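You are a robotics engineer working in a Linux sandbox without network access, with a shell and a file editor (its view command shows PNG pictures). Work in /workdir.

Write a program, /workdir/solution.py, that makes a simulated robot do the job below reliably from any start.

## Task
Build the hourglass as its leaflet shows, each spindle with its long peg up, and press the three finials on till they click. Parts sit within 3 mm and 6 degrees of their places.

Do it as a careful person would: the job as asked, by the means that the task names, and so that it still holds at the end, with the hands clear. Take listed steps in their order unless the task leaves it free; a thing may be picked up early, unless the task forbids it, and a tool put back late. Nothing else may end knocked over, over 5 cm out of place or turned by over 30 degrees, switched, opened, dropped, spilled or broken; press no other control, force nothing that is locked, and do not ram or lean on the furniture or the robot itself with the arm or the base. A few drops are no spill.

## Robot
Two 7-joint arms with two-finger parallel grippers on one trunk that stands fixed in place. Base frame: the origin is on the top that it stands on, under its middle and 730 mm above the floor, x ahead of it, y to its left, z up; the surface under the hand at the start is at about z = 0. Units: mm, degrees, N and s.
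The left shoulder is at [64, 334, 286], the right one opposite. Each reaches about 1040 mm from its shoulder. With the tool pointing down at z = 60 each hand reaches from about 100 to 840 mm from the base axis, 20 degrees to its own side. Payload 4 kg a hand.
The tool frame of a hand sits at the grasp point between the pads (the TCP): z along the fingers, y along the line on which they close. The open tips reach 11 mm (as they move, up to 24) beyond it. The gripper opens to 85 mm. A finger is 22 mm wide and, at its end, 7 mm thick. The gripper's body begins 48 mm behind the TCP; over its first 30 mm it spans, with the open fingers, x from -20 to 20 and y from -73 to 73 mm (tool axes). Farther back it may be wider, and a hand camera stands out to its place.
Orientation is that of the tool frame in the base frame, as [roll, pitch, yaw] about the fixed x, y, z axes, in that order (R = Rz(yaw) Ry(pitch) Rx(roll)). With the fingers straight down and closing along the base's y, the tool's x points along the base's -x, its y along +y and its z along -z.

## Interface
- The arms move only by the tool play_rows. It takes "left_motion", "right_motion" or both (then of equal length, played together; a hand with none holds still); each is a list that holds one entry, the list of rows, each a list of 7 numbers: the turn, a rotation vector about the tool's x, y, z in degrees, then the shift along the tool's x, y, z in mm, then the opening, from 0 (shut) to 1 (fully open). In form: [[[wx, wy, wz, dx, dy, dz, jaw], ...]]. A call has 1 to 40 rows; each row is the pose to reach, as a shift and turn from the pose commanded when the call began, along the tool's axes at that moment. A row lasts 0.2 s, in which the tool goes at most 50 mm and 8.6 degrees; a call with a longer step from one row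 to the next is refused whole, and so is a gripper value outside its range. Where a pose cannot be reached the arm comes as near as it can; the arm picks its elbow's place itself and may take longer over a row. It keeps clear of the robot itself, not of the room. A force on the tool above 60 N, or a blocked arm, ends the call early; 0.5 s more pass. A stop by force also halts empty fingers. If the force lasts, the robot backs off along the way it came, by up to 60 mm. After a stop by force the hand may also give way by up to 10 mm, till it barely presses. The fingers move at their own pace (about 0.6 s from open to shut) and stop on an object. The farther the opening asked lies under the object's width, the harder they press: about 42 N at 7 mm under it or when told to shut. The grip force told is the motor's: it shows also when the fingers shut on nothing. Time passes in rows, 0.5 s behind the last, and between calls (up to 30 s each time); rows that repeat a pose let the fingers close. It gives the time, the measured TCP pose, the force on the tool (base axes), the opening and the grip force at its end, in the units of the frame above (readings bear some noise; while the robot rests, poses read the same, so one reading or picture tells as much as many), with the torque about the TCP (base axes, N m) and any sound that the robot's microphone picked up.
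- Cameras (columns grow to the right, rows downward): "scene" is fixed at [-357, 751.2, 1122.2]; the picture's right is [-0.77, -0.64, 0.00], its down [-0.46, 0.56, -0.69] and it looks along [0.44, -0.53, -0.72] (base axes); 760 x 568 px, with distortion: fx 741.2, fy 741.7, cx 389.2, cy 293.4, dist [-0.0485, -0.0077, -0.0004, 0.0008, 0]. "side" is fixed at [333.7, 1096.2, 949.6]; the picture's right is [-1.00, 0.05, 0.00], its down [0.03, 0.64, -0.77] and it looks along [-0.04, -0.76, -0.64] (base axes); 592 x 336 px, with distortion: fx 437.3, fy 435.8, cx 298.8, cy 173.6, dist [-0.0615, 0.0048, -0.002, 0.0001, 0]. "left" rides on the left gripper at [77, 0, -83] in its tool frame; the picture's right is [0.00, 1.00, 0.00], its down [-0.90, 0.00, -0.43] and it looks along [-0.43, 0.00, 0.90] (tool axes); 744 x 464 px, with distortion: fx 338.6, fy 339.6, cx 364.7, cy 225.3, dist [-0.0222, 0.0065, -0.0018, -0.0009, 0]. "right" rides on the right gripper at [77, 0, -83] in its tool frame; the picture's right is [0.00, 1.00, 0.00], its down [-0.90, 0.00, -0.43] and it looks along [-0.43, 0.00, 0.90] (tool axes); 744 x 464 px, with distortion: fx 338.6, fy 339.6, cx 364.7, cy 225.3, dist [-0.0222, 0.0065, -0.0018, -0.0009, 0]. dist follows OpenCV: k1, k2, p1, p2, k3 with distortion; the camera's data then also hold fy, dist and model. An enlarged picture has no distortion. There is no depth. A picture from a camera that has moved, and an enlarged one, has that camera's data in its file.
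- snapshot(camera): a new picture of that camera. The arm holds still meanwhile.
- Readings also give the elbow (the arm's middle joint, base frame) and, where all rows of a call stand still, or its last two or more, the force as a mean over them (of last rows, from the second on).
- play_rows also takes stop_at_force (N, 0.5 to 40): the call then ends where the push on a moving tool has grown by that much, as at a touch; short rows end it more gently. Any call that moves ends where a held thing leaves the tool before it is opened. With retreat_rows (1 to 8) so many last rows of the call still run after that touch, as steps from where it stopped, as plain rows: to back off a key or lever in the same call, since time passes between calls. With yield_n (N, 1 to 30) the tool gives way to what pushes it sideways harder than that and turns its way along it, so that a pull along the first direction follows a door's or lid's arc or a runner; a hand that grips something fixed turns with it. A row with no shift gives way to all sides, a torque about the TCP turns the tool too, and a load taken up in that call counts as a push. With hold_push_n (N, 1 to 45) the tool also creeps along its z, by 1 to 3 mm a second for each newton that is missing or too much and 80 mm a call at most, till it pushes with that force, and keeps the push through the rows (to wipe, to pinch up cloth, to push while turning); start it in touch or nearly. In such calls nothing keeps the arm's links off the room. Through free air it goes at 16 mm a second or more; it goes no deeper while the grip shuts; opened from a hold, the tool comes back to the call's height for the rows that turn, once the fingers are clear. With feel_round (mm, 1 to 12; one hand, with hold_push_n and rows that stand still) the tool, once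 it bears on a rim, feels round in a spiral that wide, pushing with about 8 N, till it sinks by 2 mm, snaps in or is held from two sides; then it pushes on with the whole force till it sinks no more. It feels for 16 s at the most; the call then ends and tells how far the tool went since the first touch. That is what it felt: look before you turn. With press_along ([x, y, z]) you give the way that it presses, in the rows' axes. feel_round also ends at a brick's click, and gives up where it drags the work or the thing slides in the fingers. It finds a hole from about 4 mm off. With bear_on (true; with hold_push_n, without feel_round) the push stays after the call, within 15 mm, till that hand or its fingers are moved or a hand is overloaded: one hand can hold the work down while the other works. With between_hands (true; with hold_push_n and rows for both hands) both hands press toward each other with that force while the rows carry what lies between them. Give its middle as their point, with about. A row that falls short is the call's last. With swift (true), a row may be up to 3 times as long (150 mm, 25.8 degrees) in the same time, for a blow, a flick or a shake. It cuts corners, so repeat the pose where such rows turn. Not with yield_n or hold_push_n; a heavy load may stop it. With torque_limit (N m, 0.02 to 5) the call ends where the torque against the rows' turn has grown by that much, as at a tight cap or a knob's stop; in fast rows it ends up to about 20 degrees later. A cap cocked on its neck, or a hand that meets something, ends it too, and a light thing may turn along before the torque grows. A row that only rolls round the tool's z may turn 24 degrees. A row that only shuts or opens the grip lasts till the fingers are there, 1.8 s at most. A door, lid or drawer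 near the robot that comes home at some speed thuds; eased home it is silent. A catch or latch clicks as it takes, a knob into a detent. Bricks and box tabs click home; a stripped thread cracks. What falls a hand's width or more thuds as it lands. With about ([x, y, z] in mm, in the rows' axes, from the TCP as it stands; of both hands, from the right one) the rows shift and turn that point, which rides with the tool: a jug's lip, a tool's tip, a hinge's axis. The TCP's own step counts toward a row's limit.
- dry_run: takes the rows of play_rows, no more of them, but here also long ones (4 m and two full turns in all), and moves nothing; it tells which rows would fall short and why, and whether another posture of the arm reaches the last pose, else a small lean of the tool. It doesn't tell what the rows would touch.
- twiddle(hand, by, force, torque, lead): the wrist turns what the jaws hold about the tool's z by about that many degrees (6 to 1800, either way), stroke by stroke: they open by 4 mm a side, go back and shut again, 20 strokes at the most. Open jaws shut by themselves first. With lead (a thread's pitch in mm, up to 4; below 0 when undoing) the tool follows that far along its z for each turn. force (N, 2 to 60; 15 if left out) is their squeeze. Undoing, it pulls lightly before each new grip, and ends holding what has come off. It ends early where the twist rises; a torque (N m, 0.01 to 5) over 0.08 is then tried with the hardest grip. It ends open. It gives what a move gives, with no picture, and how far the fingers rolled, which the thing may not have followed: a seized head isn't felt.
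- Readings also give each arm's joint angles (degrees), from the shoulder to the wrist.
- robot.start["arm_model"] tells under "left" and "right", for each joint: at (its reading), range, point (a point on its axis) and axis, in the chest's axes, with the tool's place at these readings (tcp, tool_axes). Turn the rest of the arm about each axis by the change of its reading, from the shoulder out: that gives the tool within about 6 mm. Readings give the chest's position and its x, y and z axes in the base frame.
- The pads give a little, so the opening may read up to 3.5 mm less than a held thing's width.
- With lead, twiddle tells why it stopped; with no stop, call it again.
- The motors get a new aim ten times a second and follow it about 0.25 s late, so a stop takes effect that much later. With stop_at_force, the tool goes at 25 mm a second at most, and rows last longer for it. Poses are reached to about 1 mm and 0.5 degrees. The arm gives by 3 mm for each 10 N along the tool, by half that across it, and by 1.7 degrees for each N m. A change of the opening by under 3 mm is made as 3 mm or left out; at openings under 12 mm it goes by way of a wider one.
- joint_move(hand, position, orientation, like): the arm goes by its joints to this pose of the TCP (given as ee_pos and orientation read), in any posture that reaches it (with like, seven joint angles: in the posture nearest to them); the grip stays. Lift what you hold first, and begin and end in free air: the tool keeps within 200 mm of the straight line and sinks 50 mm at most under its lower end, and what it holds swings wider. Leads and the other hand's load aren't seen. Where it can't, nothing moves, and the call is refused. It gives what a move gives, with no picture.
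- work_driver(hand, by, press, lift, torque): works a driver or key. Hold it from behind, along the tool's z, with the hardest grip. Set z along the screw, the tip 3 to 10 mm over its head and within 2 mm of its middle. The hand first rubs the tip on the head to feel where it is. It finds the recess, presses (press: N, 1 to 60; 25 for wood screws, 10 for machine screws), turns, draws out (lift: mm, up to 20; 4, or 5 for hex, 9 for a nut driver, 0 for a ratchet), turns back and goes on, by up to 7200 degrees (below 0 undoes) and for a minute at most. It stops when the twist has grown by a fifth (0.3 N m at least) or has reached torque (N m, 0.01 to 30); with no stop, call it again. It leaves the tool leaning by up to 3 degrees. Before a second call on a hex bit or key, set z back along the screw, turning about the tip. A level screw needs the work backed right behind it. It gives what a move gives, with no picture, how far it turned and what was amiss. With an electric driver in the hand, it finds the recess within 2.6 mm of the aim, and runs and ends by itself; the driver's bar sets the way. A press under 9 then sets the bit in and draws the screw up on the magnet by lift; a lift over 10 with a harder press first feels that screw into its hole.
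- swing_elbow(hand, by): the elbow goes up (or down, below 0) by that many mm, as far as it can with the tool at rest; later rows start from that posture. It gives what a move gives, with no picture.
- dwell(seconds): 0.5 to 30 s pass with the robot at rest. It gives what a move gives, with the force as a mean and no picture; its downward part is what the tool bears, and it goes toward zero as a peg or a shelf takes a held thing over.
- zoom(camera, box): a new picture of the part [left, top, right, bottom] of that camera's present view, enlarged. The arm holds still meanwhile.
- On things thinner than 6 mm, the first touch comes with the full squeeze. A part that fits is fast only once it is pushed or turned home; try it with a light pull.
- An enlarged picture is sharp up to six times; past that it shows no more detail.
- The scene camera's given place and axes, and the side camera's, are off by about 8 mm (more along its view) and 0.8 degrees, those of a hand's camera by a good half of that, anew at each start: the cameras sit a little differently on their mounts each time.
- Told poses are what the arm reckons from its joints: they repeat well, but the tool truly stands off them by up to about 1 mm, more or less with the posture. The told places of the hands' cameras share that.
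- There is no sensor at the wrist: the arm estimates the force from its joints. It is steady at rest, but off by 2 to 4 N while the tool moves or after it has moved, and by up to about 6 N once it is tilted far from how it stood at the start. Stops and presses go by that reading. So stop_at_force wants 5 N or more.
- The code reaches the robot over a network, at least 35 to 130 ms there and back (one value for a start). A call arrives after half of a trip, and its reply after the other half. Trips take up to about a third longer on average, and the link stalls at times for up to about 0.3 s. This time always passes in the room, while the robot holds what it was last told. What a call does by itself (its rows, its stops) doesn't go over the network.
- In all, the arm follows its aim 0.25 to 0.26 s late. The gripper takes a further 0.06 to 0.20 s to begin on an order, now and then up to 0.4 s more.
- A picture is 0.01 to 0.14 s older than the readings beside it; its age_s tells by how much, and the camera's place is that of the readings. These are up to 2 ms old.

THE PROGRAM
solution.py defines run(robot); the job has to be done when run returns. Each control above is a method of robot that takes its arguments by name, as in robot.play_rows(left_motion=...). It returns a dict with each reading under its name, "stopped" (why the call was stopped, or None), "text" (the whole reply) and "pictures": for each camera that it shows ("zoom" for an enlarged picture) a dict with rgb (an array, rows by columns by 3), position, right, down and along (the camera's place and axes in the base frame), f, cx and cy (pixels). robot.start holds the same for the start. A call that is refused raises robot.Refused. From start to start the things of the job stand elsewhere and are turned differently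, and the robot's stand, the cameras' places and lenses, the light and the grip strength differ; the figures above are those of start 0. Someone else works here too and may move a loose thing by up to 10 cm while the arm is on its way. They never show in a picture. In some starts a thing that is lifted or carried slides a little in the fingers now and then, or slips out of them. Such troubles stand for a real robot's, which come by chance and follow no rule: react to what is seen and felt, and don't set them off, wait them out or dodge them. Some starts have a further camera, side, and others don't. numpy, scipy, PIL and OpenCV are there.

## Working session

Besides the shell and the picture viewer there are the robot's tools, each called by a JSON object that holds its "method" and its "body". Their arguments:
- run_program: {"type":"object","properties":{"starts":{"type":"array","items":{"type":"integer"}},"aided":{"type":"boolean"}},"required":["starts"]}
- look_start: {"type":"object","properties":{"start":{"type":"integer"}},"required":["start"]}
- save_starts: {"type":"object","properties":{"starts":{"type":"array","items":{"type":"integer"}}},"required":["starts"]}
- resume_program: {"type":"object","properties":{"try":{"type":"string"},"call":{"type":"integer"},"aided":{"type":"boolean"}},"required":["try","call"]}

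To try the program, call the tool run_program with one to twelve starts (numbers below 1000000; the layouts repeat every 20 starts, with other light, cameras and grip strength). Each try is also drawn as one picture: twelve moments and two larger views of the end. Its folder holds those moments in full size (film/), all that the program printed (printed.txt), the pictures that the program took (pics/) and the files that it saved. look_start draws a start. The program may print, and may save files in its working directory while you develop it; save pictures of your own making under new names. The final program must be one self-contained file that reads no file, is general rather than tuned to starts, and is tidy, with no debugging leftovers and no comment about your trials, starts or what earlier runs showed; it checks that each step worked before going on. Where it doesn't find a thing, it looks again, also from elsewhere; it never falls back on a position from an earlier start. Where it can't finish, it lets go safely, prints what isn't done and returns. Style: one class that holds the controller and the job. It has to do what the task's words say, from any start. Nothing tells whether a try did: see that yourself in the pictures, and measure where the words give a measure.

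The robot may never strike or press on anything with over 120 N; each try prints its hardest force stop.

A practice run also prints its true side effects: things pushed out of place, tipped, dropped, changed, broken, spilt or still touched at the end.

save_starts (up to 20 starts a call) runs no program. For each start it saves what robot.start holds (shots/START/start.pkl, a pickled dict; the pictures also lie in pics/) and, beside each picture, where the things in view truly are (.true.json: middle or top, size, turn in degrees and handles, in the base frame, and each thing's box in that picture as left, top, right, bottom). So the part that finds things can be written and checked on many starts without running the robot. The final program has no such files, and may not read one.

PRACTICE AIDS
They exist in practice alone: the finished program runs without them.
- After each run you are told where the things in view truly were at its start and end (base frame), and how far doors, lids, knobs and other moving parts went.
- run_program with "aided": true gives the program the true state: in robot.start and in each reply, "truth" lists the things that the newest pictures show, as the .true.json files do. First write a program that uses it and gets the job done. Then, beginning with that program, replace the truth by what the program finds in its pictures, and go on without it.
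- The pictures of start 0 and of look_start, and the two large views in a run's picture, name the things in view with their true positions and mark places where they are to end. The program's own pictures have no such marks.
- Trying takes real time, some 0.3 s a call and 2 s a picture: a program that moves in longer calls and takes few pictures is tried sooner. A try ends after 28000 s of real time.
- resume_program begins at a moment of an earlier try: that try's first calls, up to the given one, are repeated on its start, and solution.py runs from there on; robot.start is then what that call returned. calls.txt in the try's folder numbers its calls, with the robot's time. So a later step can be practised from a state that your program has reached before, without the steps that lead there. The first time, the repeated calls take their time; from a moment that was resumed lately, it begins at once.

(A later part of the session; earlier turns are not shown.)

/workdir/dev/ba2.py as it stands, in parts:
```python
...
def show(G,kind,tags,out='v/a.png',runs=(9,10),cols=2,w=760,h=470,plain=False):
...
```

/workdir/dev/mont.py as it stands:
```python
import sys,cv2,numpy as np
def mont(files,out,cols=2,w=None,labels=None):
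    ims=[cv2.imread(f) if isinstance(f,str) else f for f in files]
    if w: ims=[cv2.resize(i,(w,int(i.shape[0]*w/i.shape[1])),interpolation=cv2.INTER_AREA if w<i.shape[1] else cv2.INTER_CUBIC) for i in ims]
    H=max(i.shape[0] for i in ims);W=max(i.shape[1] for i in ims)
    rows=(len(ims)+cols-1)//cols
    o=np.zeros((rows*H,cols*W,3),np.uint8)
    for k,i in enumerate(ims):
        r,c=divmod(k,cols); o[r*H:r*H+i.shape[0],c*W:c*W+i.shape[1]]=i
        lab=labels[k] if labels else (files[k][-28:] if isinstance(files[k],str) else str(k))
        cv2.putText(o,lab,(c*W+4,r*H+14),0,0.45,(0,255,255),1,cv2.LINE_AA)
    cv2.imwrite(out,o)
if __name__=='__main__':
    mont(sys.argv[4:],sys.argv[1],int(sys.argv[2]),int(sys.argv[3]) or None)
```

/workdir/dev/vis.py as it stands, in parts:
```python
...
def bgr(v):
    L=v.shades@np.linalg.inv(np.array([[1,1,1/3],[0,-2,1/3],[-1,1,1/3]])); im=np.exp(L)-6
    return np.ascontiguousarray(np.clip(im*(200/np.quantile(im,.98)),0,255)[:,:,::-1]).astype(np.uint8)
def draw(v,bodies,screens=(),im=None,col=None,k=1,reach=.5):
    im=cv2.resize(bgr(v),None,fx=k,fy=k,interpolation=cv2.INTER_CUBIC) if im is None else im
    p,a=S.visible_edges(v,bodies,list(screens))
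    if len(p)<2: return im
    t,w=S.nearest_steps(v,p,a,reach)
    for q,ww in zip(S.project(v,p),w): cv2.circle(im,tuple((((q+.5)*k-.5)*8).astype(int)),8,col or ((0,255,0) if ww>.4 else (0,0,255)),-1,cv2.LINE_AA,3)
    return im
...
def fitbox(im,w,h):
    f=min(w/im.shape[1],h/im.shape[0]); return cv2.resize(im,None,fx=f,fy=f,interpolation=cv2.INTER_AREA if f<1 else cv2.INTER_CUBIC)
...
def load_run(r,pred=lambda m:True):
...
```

```bash
cd /workdir; for s in 11 3 5; do echo "== $s"; grep -n -B7 -A3 Setback runs/014_start$s/log.txt | cut -c1-170; done
```

```text
== 11
249-  #235 jr t536 597.1 127.4 256.4 F 1.8 1.2 -1.1 w 17.5 (2s)
250-  #236 jr t538 511.7 -28.1 242.9 F 2.4 1.1 -1.3 w 17.5 (3s)
251-  #237 jr t541 439.5 -430.3 399.9 F 0.7 0.0 -3.4 w 17.5 (5s)
252-  #238 jl t546 544.7 188.7 179.8 F -0.1 -0.5 -2.3 w 39.9 (9s)
253-  #239 pl t547 544.7 189.1 179.8 F -0.2 -0.5 -2.2 w 85.1 (2s)
254-  #241 pl t549 566.6 217.5 153.3 F -0.7 -1.6 -1.4 w 85.1 (2s)
255-  #243 pl t550 528.8 239.7 144.5 F -0.3 -0.5 -0.2 w 85.1 (2s)
256:Setback: the foot had to be looked for.
257-> insert right
258-  #245 jr t570 569.5 42.2 387.6 F 2.5 -0.6 -1.5 w 17.5 (32s)
259-  #246 jr t572 617.3 154.1 309.6 F 0.5 -1.6 -2.5 w 17.5 (4s)
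--
269-   lowered, left [-0.21 -0.03  9.79]
270-  #256 pr t609 653.6 38.3 169.3 F -0.3 0.3 7.7 w 17.5 (52s) the right tool went since the first touch: [1.0, -2.0, -0.9]
271-  #257 pr t610 653.2 37.8 169.3 F 0.7 1.0 5.3 w 17.5 (3s)
272-  #258 pr t612 653.2 37.8 169.3 F 0.3 -0.4 0.2 w 29.3 (5s)
273-  #259 pr t613 653.8 36.6 239.4 F 2.0 0.3 -1.6 w 29.3 (3s)
274-   HOSTS spindle share 0.44 n 124 moved [-0.64 -1.01 -0.05] -0.0 off [ 0.8  0.5 -0.1] yaw -0.9 tilt 0.0/0
275-   PLACED spindle False share 0.45 n 575 tilt 0.0 off [ 0.3  0.6 -1.6] tilt 0.0/0
276:Setback: the spindle is not seen in its place.
277-> fetch spindle
278-> search spindle
279-> park left
== 3
298-> park right
299-  #286 jr t601 356.0 -175.9 354.2 F -0.7 0.4 1.1 w 29.6 (7s)
300-  #287 jr t604 330.0 -430.1 400.5 F -0.1 1.9 -0.1 w 29.6 (3s)
301-  #288 jl t611 215.9 -218.0 71.5 F -2.3 -2.0 0.9 w 40.3 (8s)
302-  #289 jl t613 207.6 -352.0 116.8 F -1.2 -1.5 0.2 w 40.3 (3s)
303-  #290 pl t614 207.6 -352.8 117.3 F -1.2 -0.1 -0.5 w 45.2 (1s)
304-   PART top shares 0.22 moved [0. 0. 0.] off [-52.2  81.7   0. ] yaw 1.0 tilt 0.0/0
305:Setback: the top is not where it was.
306-> fetch top
307-> search top
308-> park left
== 5
203-   HOSTS spindle share 0.72 n 373 moved [-0.29  0.18 -0.  ] -0.0 off [-0.2  1.   0.2] yaw -0.4 tilt 0.0/0
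204-  #205 pr t421 342.7 -156.1 185.1 F 1.4 -2.5 -0.6 w 17.6 (4s)
205-  #206 pr t422 342.3 -155.0 184.9 F 1.6 -2.4 -1.1 w 17.6 (2s)
206-  #207 pr t423 342.7 -155.5 178.8 F -0.6 -0.9 -1.1 w 17.6 (4s) stopped in row 5 (right hand): the force on the tool changed by as much as was asked; the commanded pos
207-   lowered, left [ 0.58  0.06 10.17]
208-  #208 pr t441 339.5 -155.3 176.5 F 0.4 -0.6 7.6 w 17.6 (47s) the right tool went since the first touch: [-2.7, 0.2, -2.4]
209-  #209 pr t442 341.0 -155.6 200.6 F 2.8 -2.8 -1.1 w 17.6 (3s)
210:Setback: the spindle does not go in.
211-> insert right
212-  #210 jr t443 317.6 -150.6 205.0 F 0.5 -2.5 -1.7 w 17.6 (2s)
213-  #211 pr t444 318.0 -150.7 204.8 F 0.6 -2.6 -1.5 w 17.6 (1s)
--
343-  #315 pr t652 304.4 276.9 50.4 F 1.2 -2.2 -0.3 w 39.6 (4s)
344-  #316 pr t653 303.4 277.5 52.1 F 1.0 0.2 -1.9 w 39.6 (1s)
345-  #317 pr t656 303.9 277.1 25.9 F 1.3 -1.3 1.7 w 39.6 (3s)
346-   lowered, left [ 0.1   0.01 -0.18]
347-  #318 pr t657 303.9 277.2 26.1 F 1.3 -1.4 1.6 w 0.0 (2s)
348-  #319 pr t658 303.9 277.2 26.1 F 1.3 -1.4 1.6 w 40.0 (2s)
349-  #320 pr t660 303.8 277.7 101.6 F 0.9 -1.2 -0.3 w 40.0 (2s)
350:Setback: the right hand has missed the finial.
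351-> fetch finial
352-> take right finial 18
353-  #321 jr t668 304.0 276.9 101.4 F 2.1 -0.5 -0.9 w 40.0 (9s)
354-  #322 pr t669 304.0 276.9 101.5 F 2.2 -0.5 -1.0 w 40.0 (1s)
355-   PART finial shares 0.13 moved [0. 0. 0.] off [33.8 76.1 -0.5] tilt 0.0/0
356:Setback: the finial is not where it was.
357-> fetch finial
358-> search finial
359-> park left
```

```bash
cd /workdir; sed -n 225,330p runs/014_start11/log.txt | cut -c1-190; echo; sed -n 190,235p runs/014_start5/log.txt | cut -c1-190
```

```text
  #216 jr t487 415.8 -102.5 232.8 F 4.6 -2.4 -2.8 w 29.3 (5s)
  #217 pr t488 415.8 -102.5 232.7 F 4.5 -2.3 -2.8 w 40.3 (1s)
   LOAD spindle share 0.75 best 0.75 n 564 moved [-0.36  0.3   0.42] 0.5 off [-0.2  0.4 -0.5] tilt 44.8/45
  #219 pr t490 415.6 -91.5 221.0 F 3.6 -2.3 -2.3 w 40.3 (2s)
  #220 pr t493 416.2 -53.5 182.3 F 3.6 -1.0 -0.9 w 40.3 (5s)
  #221 pr t494 416.4 -53.7 182.5 F 3.3 -1.1 -0.1 w 17.5 (3s)
  #222 pl t496 410.3 17.2 135.6 F 0.2 -1.8 -2.2 w 39.9 (2s)
  #223 pl t498 410.4 67.2 185.5 F 1.7 -0.3 -1.0 w 39.9 (3s)
> insert right
> park left
  #224 jl t509 440.3 430.2 400.3 F 1.7 -2.1 -1.7 w 39.9 (19s)
  #225 jr t514 422.1 -22.9 202.2 F 1.0 -0.2 -1.3 w 17.5 (12s)
  #226 jr t516 488.6 205.9 218.3 F 0.6 0.0 -3.1 w 17.5 (3s)
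  #227 jr t518 667.6 75.5 216.0 F 1.5 -1.2 -4.0 w 17.5 (3s)
  #228 jr t519 675.0 34.3 203.1 F 0.1 0.7 -2.4 w 17.5 (1s)
  #229 pr t520 675.2 34.7 203.3 F 0.3 1.0 -1.9 w 17.5 (1s)
   LOAD spindle share 0.60 best 0.60 n 648 moved [-1.62 -0.19  2.67] 1.9 off [-0.3  0.9 -0.5] tilt 1.7/2
   HOSTS spindle share 0.15 n 139 moved [-0.36  0.32 -0.19] -0.1 off [-0.1  0.1  0. ] yaw -1.3 tilt 0.0/0
> find_assembly 
> park left
  #232 jl t531 440.4 430.0 400.0 F 1.4 -2.0 -2.0 w 39.9 (2s)
> park right
  #233 jr t534 606.5 122.0 286.8 F 1.5 -1.8 -1.4 w 17.5 (3s)
  #234 jr t535 621.6 107.8 254.4 F 2.3 0.2 -0.2 w 17.5 (2s)
  #235 jr t536 597.1 127.4 256.4 F 1.8 1.2 -1.1 w 17.5 (2s)
  #236 jr t538 511.7 -28.1 242.9 F 2.4 1.1 -1.3 w 17.5 (3s)
  #237 jr t541 439.5 -430.3 399.9 F 0.7 0.0 -3.4 w 17.5 (5s)
  #238 jl t546 544.7 188.7 179.8 F -0.1 -0.5 -2.3 w 39.9 (9s)
  #239 pl t547 544.7 189.1 179.8 F -0.2 -0.5 -2.2 w 85.1 (2s)
  #241 pl t549 566.6 217.5 153.3 F -0.7 -1.6 -1.4 w 85.1 (2s)
  #243 pl t550 528.8 239.7 144.5 F -0.3 -0.5 -0.2 w 85.1 (2s)
Setback: the foot had to be looked for.
> insert right
  #245 jr t570 569.5 42.2 387.6 F 2.5 -0.6 -1.5 w 17.5 (32s)
  #246 jr t572 617.3 154.1 309.6 F 0.5 -1.6 -2.5 w 17.5 (4s)
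  #247 jr t573 585.0 140.6 202.1 F 1.0 -2.2 -1.4 w 17.5 (2s)
  #248 jr t575 670.5 78.6 222.0 F 0.8 -1.9 -3.1 w 17.5 (3s)
  #249 jr t576 677.5 36.8 204.9 F -0.7 -1.8 0.6 w 17.5 (2s)
  #250 pr t576 677.5 37.0 204.9 F -0.5 -1.8 0.6 w 17.5 (1s)
   LOAD spindle share 0.62 best 0.62 n 623 moved [-0.55 -0.06  1.78] 0.8 off [ 0.1  0.7 -0.5] tilt 1.0/1
   HOSTS spindle share 0.18 n 147 moved [-1.19 -0.89 -0.04] -0.0 off [ 1.3  0.7 -0. ] yaw -1.0 tilt 0.0/0
  #253 pr t588 652.8 40.6 187.5 F 0.3 -0.4 -1.0 w 17.5 (4s)
  #254 pr t589 653.0 40.4 187.2 F 0.3 -0.4 -0.9 w 17.5 (1s)
  #255 pr t591 652.4 40.5 180.8 F 2.2 0.2 -2.6 w 17.5 (5s) stopped in row 8 (right hand): the force on the tool changed by as much as was asked; the commanded pose now l
   lowered, left [-0.21 -0.03  9.79]
  #256 pr t609 653.6 38.3 169.3 F -0.3 0.3 7.7 w 17.5 (52s) the right tool went since the first touch: [1.0, -2.0, -0.9]
  #257 pr t610 653.2 37.8 169.3 F 0.7 1.0 5.3 w 17.5 (3s)
  #258 pr t612 653.2 37.8 169.3 F 0.3 -0.4 0.2 w 29.3 (5s)
  #259 pr t613 653.8 36.6 239.4 F 2.0 0.3 -1.6 w 29.3 (3s)
   HOSTS spindle share 0.44 n 124 moved [-0.64 -1.01 -0.05] -0.0 off [ 0.8  0.5 -0.1] yaw -0.9 tilt 0.0/0
   PLACED spindle False share 0.45 n 575 tilt 0.0 off [ 0.3  0.6 -1.6] tilt 0.0/0
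Setback: the spindle is not seen in its place.
> fetch spindle
> search spindle
> park left
  #261 jl t618 439.8 429.9 400.3 F 0.8 -1.1 -2.8 w 85.1 (4s)
> park right
  #262 jr t620 634.5 44.6 225.8 F 1.5 -1.1 -1.1 w 29.3 (2s)
  #263 jr t622 575.8 -45.0 307.1 F 1.6 -0.2 -2.2 w 29.3 (2s)
  #264 jr t624 439.6 -430.0 400.6 F 1.9 0.0 -3.2 w 29.3 (2s)
  #265 jl t632 547.6 -18.9 355.0 F -1.2 -2.6 -1.0 w 85.1 (9s)
  #266 pl t633 547.8 -18.7 355.1 F -0.9 -2.8 -1.0 w 85.1 (1s)
  #268 pl t634 570.6 19.9 362.4 F -0.3 -2.5 -1.5 w 85.1 (2s)
  #270 pl t636 530.5 40.8 368.2 F -0.4 -2.3 -2.2 w 85.1 (2s)
   HOSTS spindle share 0.60 n 1337 moved [ 0.15 -2.65  1.59] 0.6 off [ 1.6 -1.1  1.6] yaw -0.3 tilt 0.0/0
   PLACED spindle False share 0.49 n 1602 tilt 0.6 off [ 0.6 -1.2  1.8] tilt 0.6/0
  #272 jl t654 592.4 124.4 213.8 F 0.5 -1.4 -0.7 w 85.1 (17s)
  #273 pl t654 592.4 124.3 214.1 F 0.4 -1.3 -0.5 w 85.1 (1s)
  #275 pl t656 615.8 159.8 197.6 F 0.7 -1.2 -2.5 w 85.1 (1s)
  #277 pl t657 576.8 182.6 195.7 F 0.1 -1.8 -1.3 w 85.1 (2s)
   HOSTS spindle share 0.61 n 1180 moved [ 0.14 -0.87 -0.08] 0.7 off [ 1.6  0.7 -0.1] yaw -0.3 tilt 0.0/0
   PLACED spindle True share 0.59 n 1757 tilt 0.3 off [ 0.7  0.9 -0.4] tilt 0.3/0
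   noted spindle 21 [659.03  39.34  92.  ] off [ 1.   1.3 -0.5] tilt 0.0/0
> fetch spindle
> take right spindle 12
> park left
  #279 jl t674 439.4 430.1 400.6 F -2.3 -1.8 -2.1 w 85.1 (13s)
  #280 jr t677 541.8 44.0 234.7 F 1.7 -2.0 0.1 w 29.3 (3s)
  #281 jr t680 435.0 208.5 113.4 F 2.0 -0.2 -1.5 w 29.6 (3s)
  #282 pr t681 434.0 209.6 113.0 F 1.8 -0.2 -1.3 w 35.3 (2s)
   PART spindle shares 0.76 0.31 0.76 moved [-0.13 -0.24  0.  ] off [-0.   0.8  0. ] yaw -0.4 tilt 90.0/90
  #284 pr t683 434.0 209.7 113.0 F 1.7 0.4 -1.8 w 35.3 (2s)
  #285 pr t686 433.9 208.9 62.7 F 1.9 0.3 -0.2 w 35.3 (3s)
  #286 pr t687 434.1 209.4 62.4 F 2.4 -0.4 0.2 w 35.3 (1s)
  #287 pr t689 433.7 209.3 38.2 F 2.0 0.3 -1.3 w 35.3 (3s)
   lowered, left [-0.27 -0.04  0.43]
  #288 pr t691 433.6 209.4 38.0 F 1.9 0.3 -1.5 w 16.3 (3s)
  #289 pr t692 433.9 209.2 92.8 F 2.0 -0.5 -1.6 w 16.3 (3s)
> hand_over right
  #290 jr t696 396.9 24.8 96.3 F 2.9 0.8 -0.3 w 16.3 (7s)
  #291 jr t699 391.4 -1.2 130.0 F -0.3 -3.2 -0.7 w 16.3 (6s)
  #292 jl t702 467.1 81.1 236.5 F -0.8 -0.2 -1.1 w 85.1 (5s)
  #293 pl t703 467.2 82.2 236.7 F -0.9 0.1 -1.0 w 40.3 (2s)
   LOAD spindle share 0.73 best 0.73 n 629 moved [ 0.41 -0.35  0.59] 0.0 off [ 0.6 -0.5 -0.8] tilt 43.2/43
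  #295 pl t705 462.1 71.8 224.9 F -0.4 -0.7 -1.4 w 40.3 (3s)
  #296 pl t708 441.2 41.6 185.4 F 0.6 -0.2 -0.8 w 40.3 (5s)
  #297 pl t709 441.2 41.7 185.4 F 0.6 -0.6 -0.7 w 17.5 (3s)
  #298 pr t711 391.5 -1.1 130.1 F -0.3 -3.0 -0.5 w 39.9 (3s)
  #299 pr t712 326.7 13.0 154.5 F 0.4 -1.6 -1.7 w 40.3 (3s)
> insert left
  #300 jl t717 464.1 61.3 275.2 F 0.0 -0.1 -2.3 w 17.5 (9s)
  #301 jl t726 587.9 110.7 204.6 F -1.1 -0.9 0.0 w 17.5 (19s)
  #302 pl t727 587.8 110.7 204.5 F -1.2 -0.9 -0.2 w 17.5 (2s)
   LOAD spindle share 0.68 best 0.68 n 558 moved [0.15 0.2  0.11] 0.2 off [ 0.4 -0.1 -0.5] tilt 0.2/0
   HOSTS spindle share 0.64 n 255 moved [-1.25 -1.19  0.3 ] -0.0 off [0.2 0.4 0.3] yaw -0.9 tilt 0.0/0
  #305 pl t731 596.0 85.5 184.6 F 0.9 -1.1 -2.8 w 17.5 (4s)

  #192 jl t392 327.5 17.6 134.4 F 0.9 1.0 0.6 w 16.4 (4s)
  #193 jr t399 387.3 -81.9 236.4 F 1.4 -2.3 -1.0 w 66.4 (12s)
  #194 pr t400 387.3 -81.9 236.4 F 1.3 -2.3 -1.1 w 40.4 (2s)
   LOAD spindle share 0.81 best 0.81 n 635 moved [0.19 0.58 1.26] 0.1 off [ 0.3 -0.8 -0.8] tilt 43.2/43
  #196 pr t402 381.8 -74.4 224.5 F -0.2 -1.0 -0.6 w 40.4 (4s)
  #197 pr t405 360.8 -43.0 184.2 F 0.4 -2.1 -1.9 w 40.4 (5s)
  #198 pr t407 360.6 -43.0 184.1 F 0.7 -1.9 -0.7 w 17.6 (4s)
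  #199 pl t408 327.9 17.9 134.2 F 0.8 1.4 1.0 w 40.4 (3s)
  #200 pl t410 331.2 74.5 175.5 F -0.4 0.4 0.5 w 40.4 (3s)
> insert right
  #201 jr t417 317.6 -150.9 204.1 F 0.0 -1.6 -1.2 w 17.6 (12s)
  #202 pr t418 317.6 -150.9 204.0 F -0.1 -1.5 -1.1 w 17.6 (1s)
   LOAD spindle share 0.70 best 0.70 n 592 moved [ 0.1  -0.64  0.39] 0.5 off [0.6 0.1 0.1] tilt 0.7/1
   HOSTS spindle share 0.72 n 373 moved [-0.29  0.18 -0.  ] -0.0 off [-0.2  1.   0.2] yaw -0.4 tilt 0.0/0
  #205 pr t421 342.7 -156.1 185.1 F 1.4 -2.5 -0.6 w 17.6 (4s)
  #206 pr t422 342.3 -155.0 184.9 F 1.6 -2.4 -1.1 w 17.6 (2s)
  #207 pr t423 342.7 -155.5 178.8 F -0.6 -0.9 -1.1 w 17.6 (4s) stopped in row 5 (right hand): the force on the tool changed by as much as was asked; the commanded pose now l
   lowered, left [ 0.58  0.06 10.17]
  #208 pr t441 339.5 -155.3 176.5 F 0.4 -0.6 7.6 w 17.6 (47s) the right tool went since the first touch: [-2.7, 0.2, -2.4]
  #209 pr t442 341.0 -155.6 200.6 F 2.8 -2.8 -1.1 w 17.6 (3s)
Setback: the spindle does not go in.
> insert right
  #210 jr t443 317.6 -150.6 205.0 F 0.5 -2.5 -1.7 w 17.6 (2s)
  #211 pr t444 318.0 -150.7 204.8 F 0.6 -2.6 -1.5 w 17.6 (1s)
   LOAD spindle share 0.71 best 0.71 n 595 moved [ 0.24  0.57 -2.18] 0.8 off [ 0.5  0.6 -0.9] tilt 0.9/1
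   HOSTS spindle share 0.71 n 373 moved [ 0.11  0.14 -0.01] -0.2 off [-0.1  1.2  0.2] yaw -0.6 tilt 0.0/0
  #214 pr t448 341.5 -155.1 182.5 F 1.6 -0.8 -1.5 w 17.6 (3s)
  #215 pr t448 341.7 -155.1 182.2 F 2.1 -0.7 -1.0 w 17.6 (1s)
  #216 pr t451 341.6 -154.7 165.3 F 1.1 -3.2 -1.8 w 17.6 (5s) stopped in row 8 (right hand): the force on the tool changed by as much as was asked; the commanded pose now l
   lowered, left [-0.21  0.23 -1.13]
  #217 pr t452 341.6 -154.7 165.2 F 1.2 -2.8 -2.3 w 29.2 (3s)
  #218 pr t454 342.0 -154.7 241.0 F 1.1 -2.4 -1.3 w 29.2 (2s)
   HOSTS spindle share 0.57 n 444 moved [-0.12 -0.    0.08] 0.3 off [-0.2  1.2  0.3] yaw -0.3 tilt 0.0/0
   PLACED spindle True share 0.69 n 561 tilt 0.1 off [0.3 0.1 0.6] tilt 0.1/0
> fetch spindle
> take left spindle 12
  #220 jl t458 472.6 324.6 129.3 F 0.1 0.4 1.0 w 40.4 (5s)
  #221 jl t461 282.4 468.6 113.0 F -0.5 -0.8 0.0 w 40.4 (3s)
  #222 pl t462 283.2 468.5 112.7 F -1.5 0.0 0.4 w 35.2 (1s)
   PART spindle shares 0.80 0.31 0.30 0.73 0.80 moved [ 0.07 -0.68  0.  ] off [0.3 0.  0. ] yaw -0.0 tilt 90.0/90
  #224 pl t464 283.3 467.6 112.6 F -1.2 -0.5 1.2 w 35.2 (2s)
  #225 pl t466 282.5 468.3 63.0 F -0.2 0.0 1.5 w 35.2 (3s)
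  #226 pl t467 283.9 467.8 62.8 F -0.8 1.3 0.7 w 35.2 (1s)
  #227 pl t469 282.7 468.0 37.2 F -1.4 0.3 0.3 w 35.2 (2s)
   lowered, left [-0.53  0.1  -0.57]
  #228 pl t471 282.7 468.1 37.3 F -1.6 0.4 0.4 w 16.4 (3s)
```

```bash
cd /workdir; cat dev/vis.py; ls runs/014_start11 runs/014_start11/pics | head -40; ls runs/014_start11/pics | wc -l
```

```text
import sys; sys.path[:0]=['.','dev']
import pickle,time,json,cv2,numpy as np
from mont import mont; from lay import things
import solution as S
from types import SimpleNamespace
np.set_printoptions(precision=2,suppress=True,linewidth=170)
def loadv(path):
    path=path.replace('.png',''); d=json.load(open(path+'.json')); d['rgb']=cv2.imread(path+'.png')[:,:,::-1]
    v=S.view_of(d); v.blind=np.zeros(v.shades.shape[:2],bool); return v
def bgr(v):
    L=v.shades@np.linalg.inv(np.array([[1,1,1/3],[0,-2,1/3],[-1,1,1/3]])); im=np.exp(L)-6
    return np.ascontiguousarray(np.clip(im*(200/np.quantile(im,.98)),0,255)[:,:,::-1]).astype(np.uint8)
def draw(v,bodies,screens=(),im=None,col=None,k=1,reach=.5):
    im=cv2.resize(bgr(v),None,fx=k,fy=k,interpolation=cv2.INTER_CUBIC) if im is None else im
    p,a=S.visible_edges(v,bodies,list(screens))
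    if len(p)<2: return im
    t,w=S.nearest_steps(v,p,a,reach)
    for q,ww in zip(S.project(v,p),w): cv2.circle(im,tuple((((q+.5)*k-.5)*8).astype(int)),8,col or ((0,255,0) if ww>.4 else (0,0,255)),-1,cv2.LINE_AA,3)
    return im
def crop(v,im,bodies,k=1,pad=15):
    p=np.concatenate([S.project(v,S.edges_of(kd,ps,v.pose[:3,3])[0]) for kd,ps in bodies])*k
    lo=np.maximum(p.min(0)-pad,0).astype(int); hi=(p.max(0)+pad).astype(int); return im[lo[1]:hi[1],lo[0]:hi[0]]
def fitbox(im,w,h):
    f=min(w/im.shape[1],h/im.shape[0]); return cv2.resize(im,None,fx=f,fy=f,interpolation=cv2.INTER_AREA if f<1 else cv2.INTER_CUBIC)
KIND={'hourglass foot':'foot','cork seat':'seat','sand glass':'glass','knobbed hourglass top':'top','turned spindle':'spindle','acorn finial':'finial'}
def true_pose(t):
    k=KIND[t['name']]; c=np.array(t['centre'],float)
    if k=='spindle':
        ax=S.turn([0,0,t['yaw']])@[0,1,0]; return S.pose_of(c-7.5*ax,S.axes_from(ax,S.UP))
    return S.pose_of(c*[1,1,0])@S.spin(t['yaw']+90)
def true_parts(s): return [(KIND[t['name']],true_pose(t)) for t in things(s) if t['name'] in KIND]
import glob,os
def load_run(r,pred=lambda m:True):
    meta=pickle.load(open(r+'/meta.pkl','rb'))
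    fs=[f for f in sorted(glob.glob(r+'/pics/*.png'),key=lambda f:int(os.path.basename(f).split('_')[0])) if not os.path.basename(f).startswith('000')]
    assert len(fs)==len(meta),(len(fs),len(meta))
    out=[]
    for m,f in zip(meta,fs):
        if pred(m):
            v=loadv(f); v.told=v.pose; v.slack=np.array(m['slack'])[:6]; v.hand=m['hand']; v.pose=m['pose']; v.fingers=m['fingers']; v.balls=m['balls']; v.blind=S.covered_by(v,*v.balls); v.m=m; v.file=f; out.append(v)
    return out
runs/014_start11:
calls.txt
film
film.png
log.txt
meta.pkl
moves.pkl
pics
printed.txt
solution.py

runs/014_start11/pics:
000_left.json
000_left.png
000_right.json
000_right.png
000_scene.json
000_scene.png
000_side.json
000_side.png
012_left.json
012_left.png
014_left.json
014_left.png
016_left.json
016_left.png
020_right.json
020_right.png
022_right.json
022_right.png
024_right.json
024_right.png
028_right.json
028_right.png
030_right.json
030_right.png
032_right.json
032_right.png
036_left.json
036_left.png
206
```

```bash
cd /workdir; cat dev/mont.py; cat > dev/show.py <<'E'
import sys; sys.path[:0]=['.','dev']
from vis import *
r=sys.argv[1]; ns=[int(a) for a in sys.argv[2:]]
vs=load_run('runs/'+r,lambda m:m['n'] in ns)
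ims=[]
for v in vs:
    m=v.m; bodies=[(k,p) for k,p,b in m['parts'] if b]
    scr=[(m['load'][0],m['tool']@m['load'][1])] if m['load'] else []
    im=draw(v,bodies+scr) if bodies+scr else bgr(v)
    cv2.putText(im,f"{m['n']} {m['tag']}",(5,20),0,.6,(255,0,0),2); ims.append(fitbox(im,744,464))
W=2; H=(len(ims)+1)//2; out=np.zeros((464*H,744*min(W,len(ims)),3),np.uint8)
for i,im in enumerate(ims): out[i//2*464:i//2*464+im.shape[0],i%2*744:i%2*744+im.shape[1]]=im
cv2.imwrite('v/show.png',out)
E
python dev/show.py 014_start11 230 231 252 260
```

```text
import sys,cv2,numpy as np
def mont(files,out,cols=2,w=None,labels=None):
    ims=[cv2.imread(f) if isinstance(f,str) else f for f in files]
    if w: ims=[cv2.resize(i,(w,int(i.shape[0]*w/i.shape[1])),interpolation=cv2.INTER_AREA if w<i.shape[1] else cv2.INTER_CUBIC) for i in ims]
    H=max(i.shape[0] for i in ims);W=max(i.shape[1] for i in ims)
    rows=(len(ims)+cols-1)//cols
    o=np.zeros((rows*H,cols*W,3),np.uint8)
    for k,i in enumerate(ims):
        r,c=divmod(k,cols); o[r*H:r*H+i.shape[0],c*W:c*W+i.shape[1]]=i
        lab=labels[k] if labels else (files[k][-28:] if isinstance(files[k],str) else str(k))
        cv2.putText(o,lab,(c*W+4,r*H+14),0,0.45,(0,255,255),1,cv2.LINE_AA)
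    cv2.imwrite(out,o)
if __name__=='__main__':
    mont(sys.argv[4:],sys.argv[1],int(sys.argv[2]),int(sys.argv[3]) or None)
```

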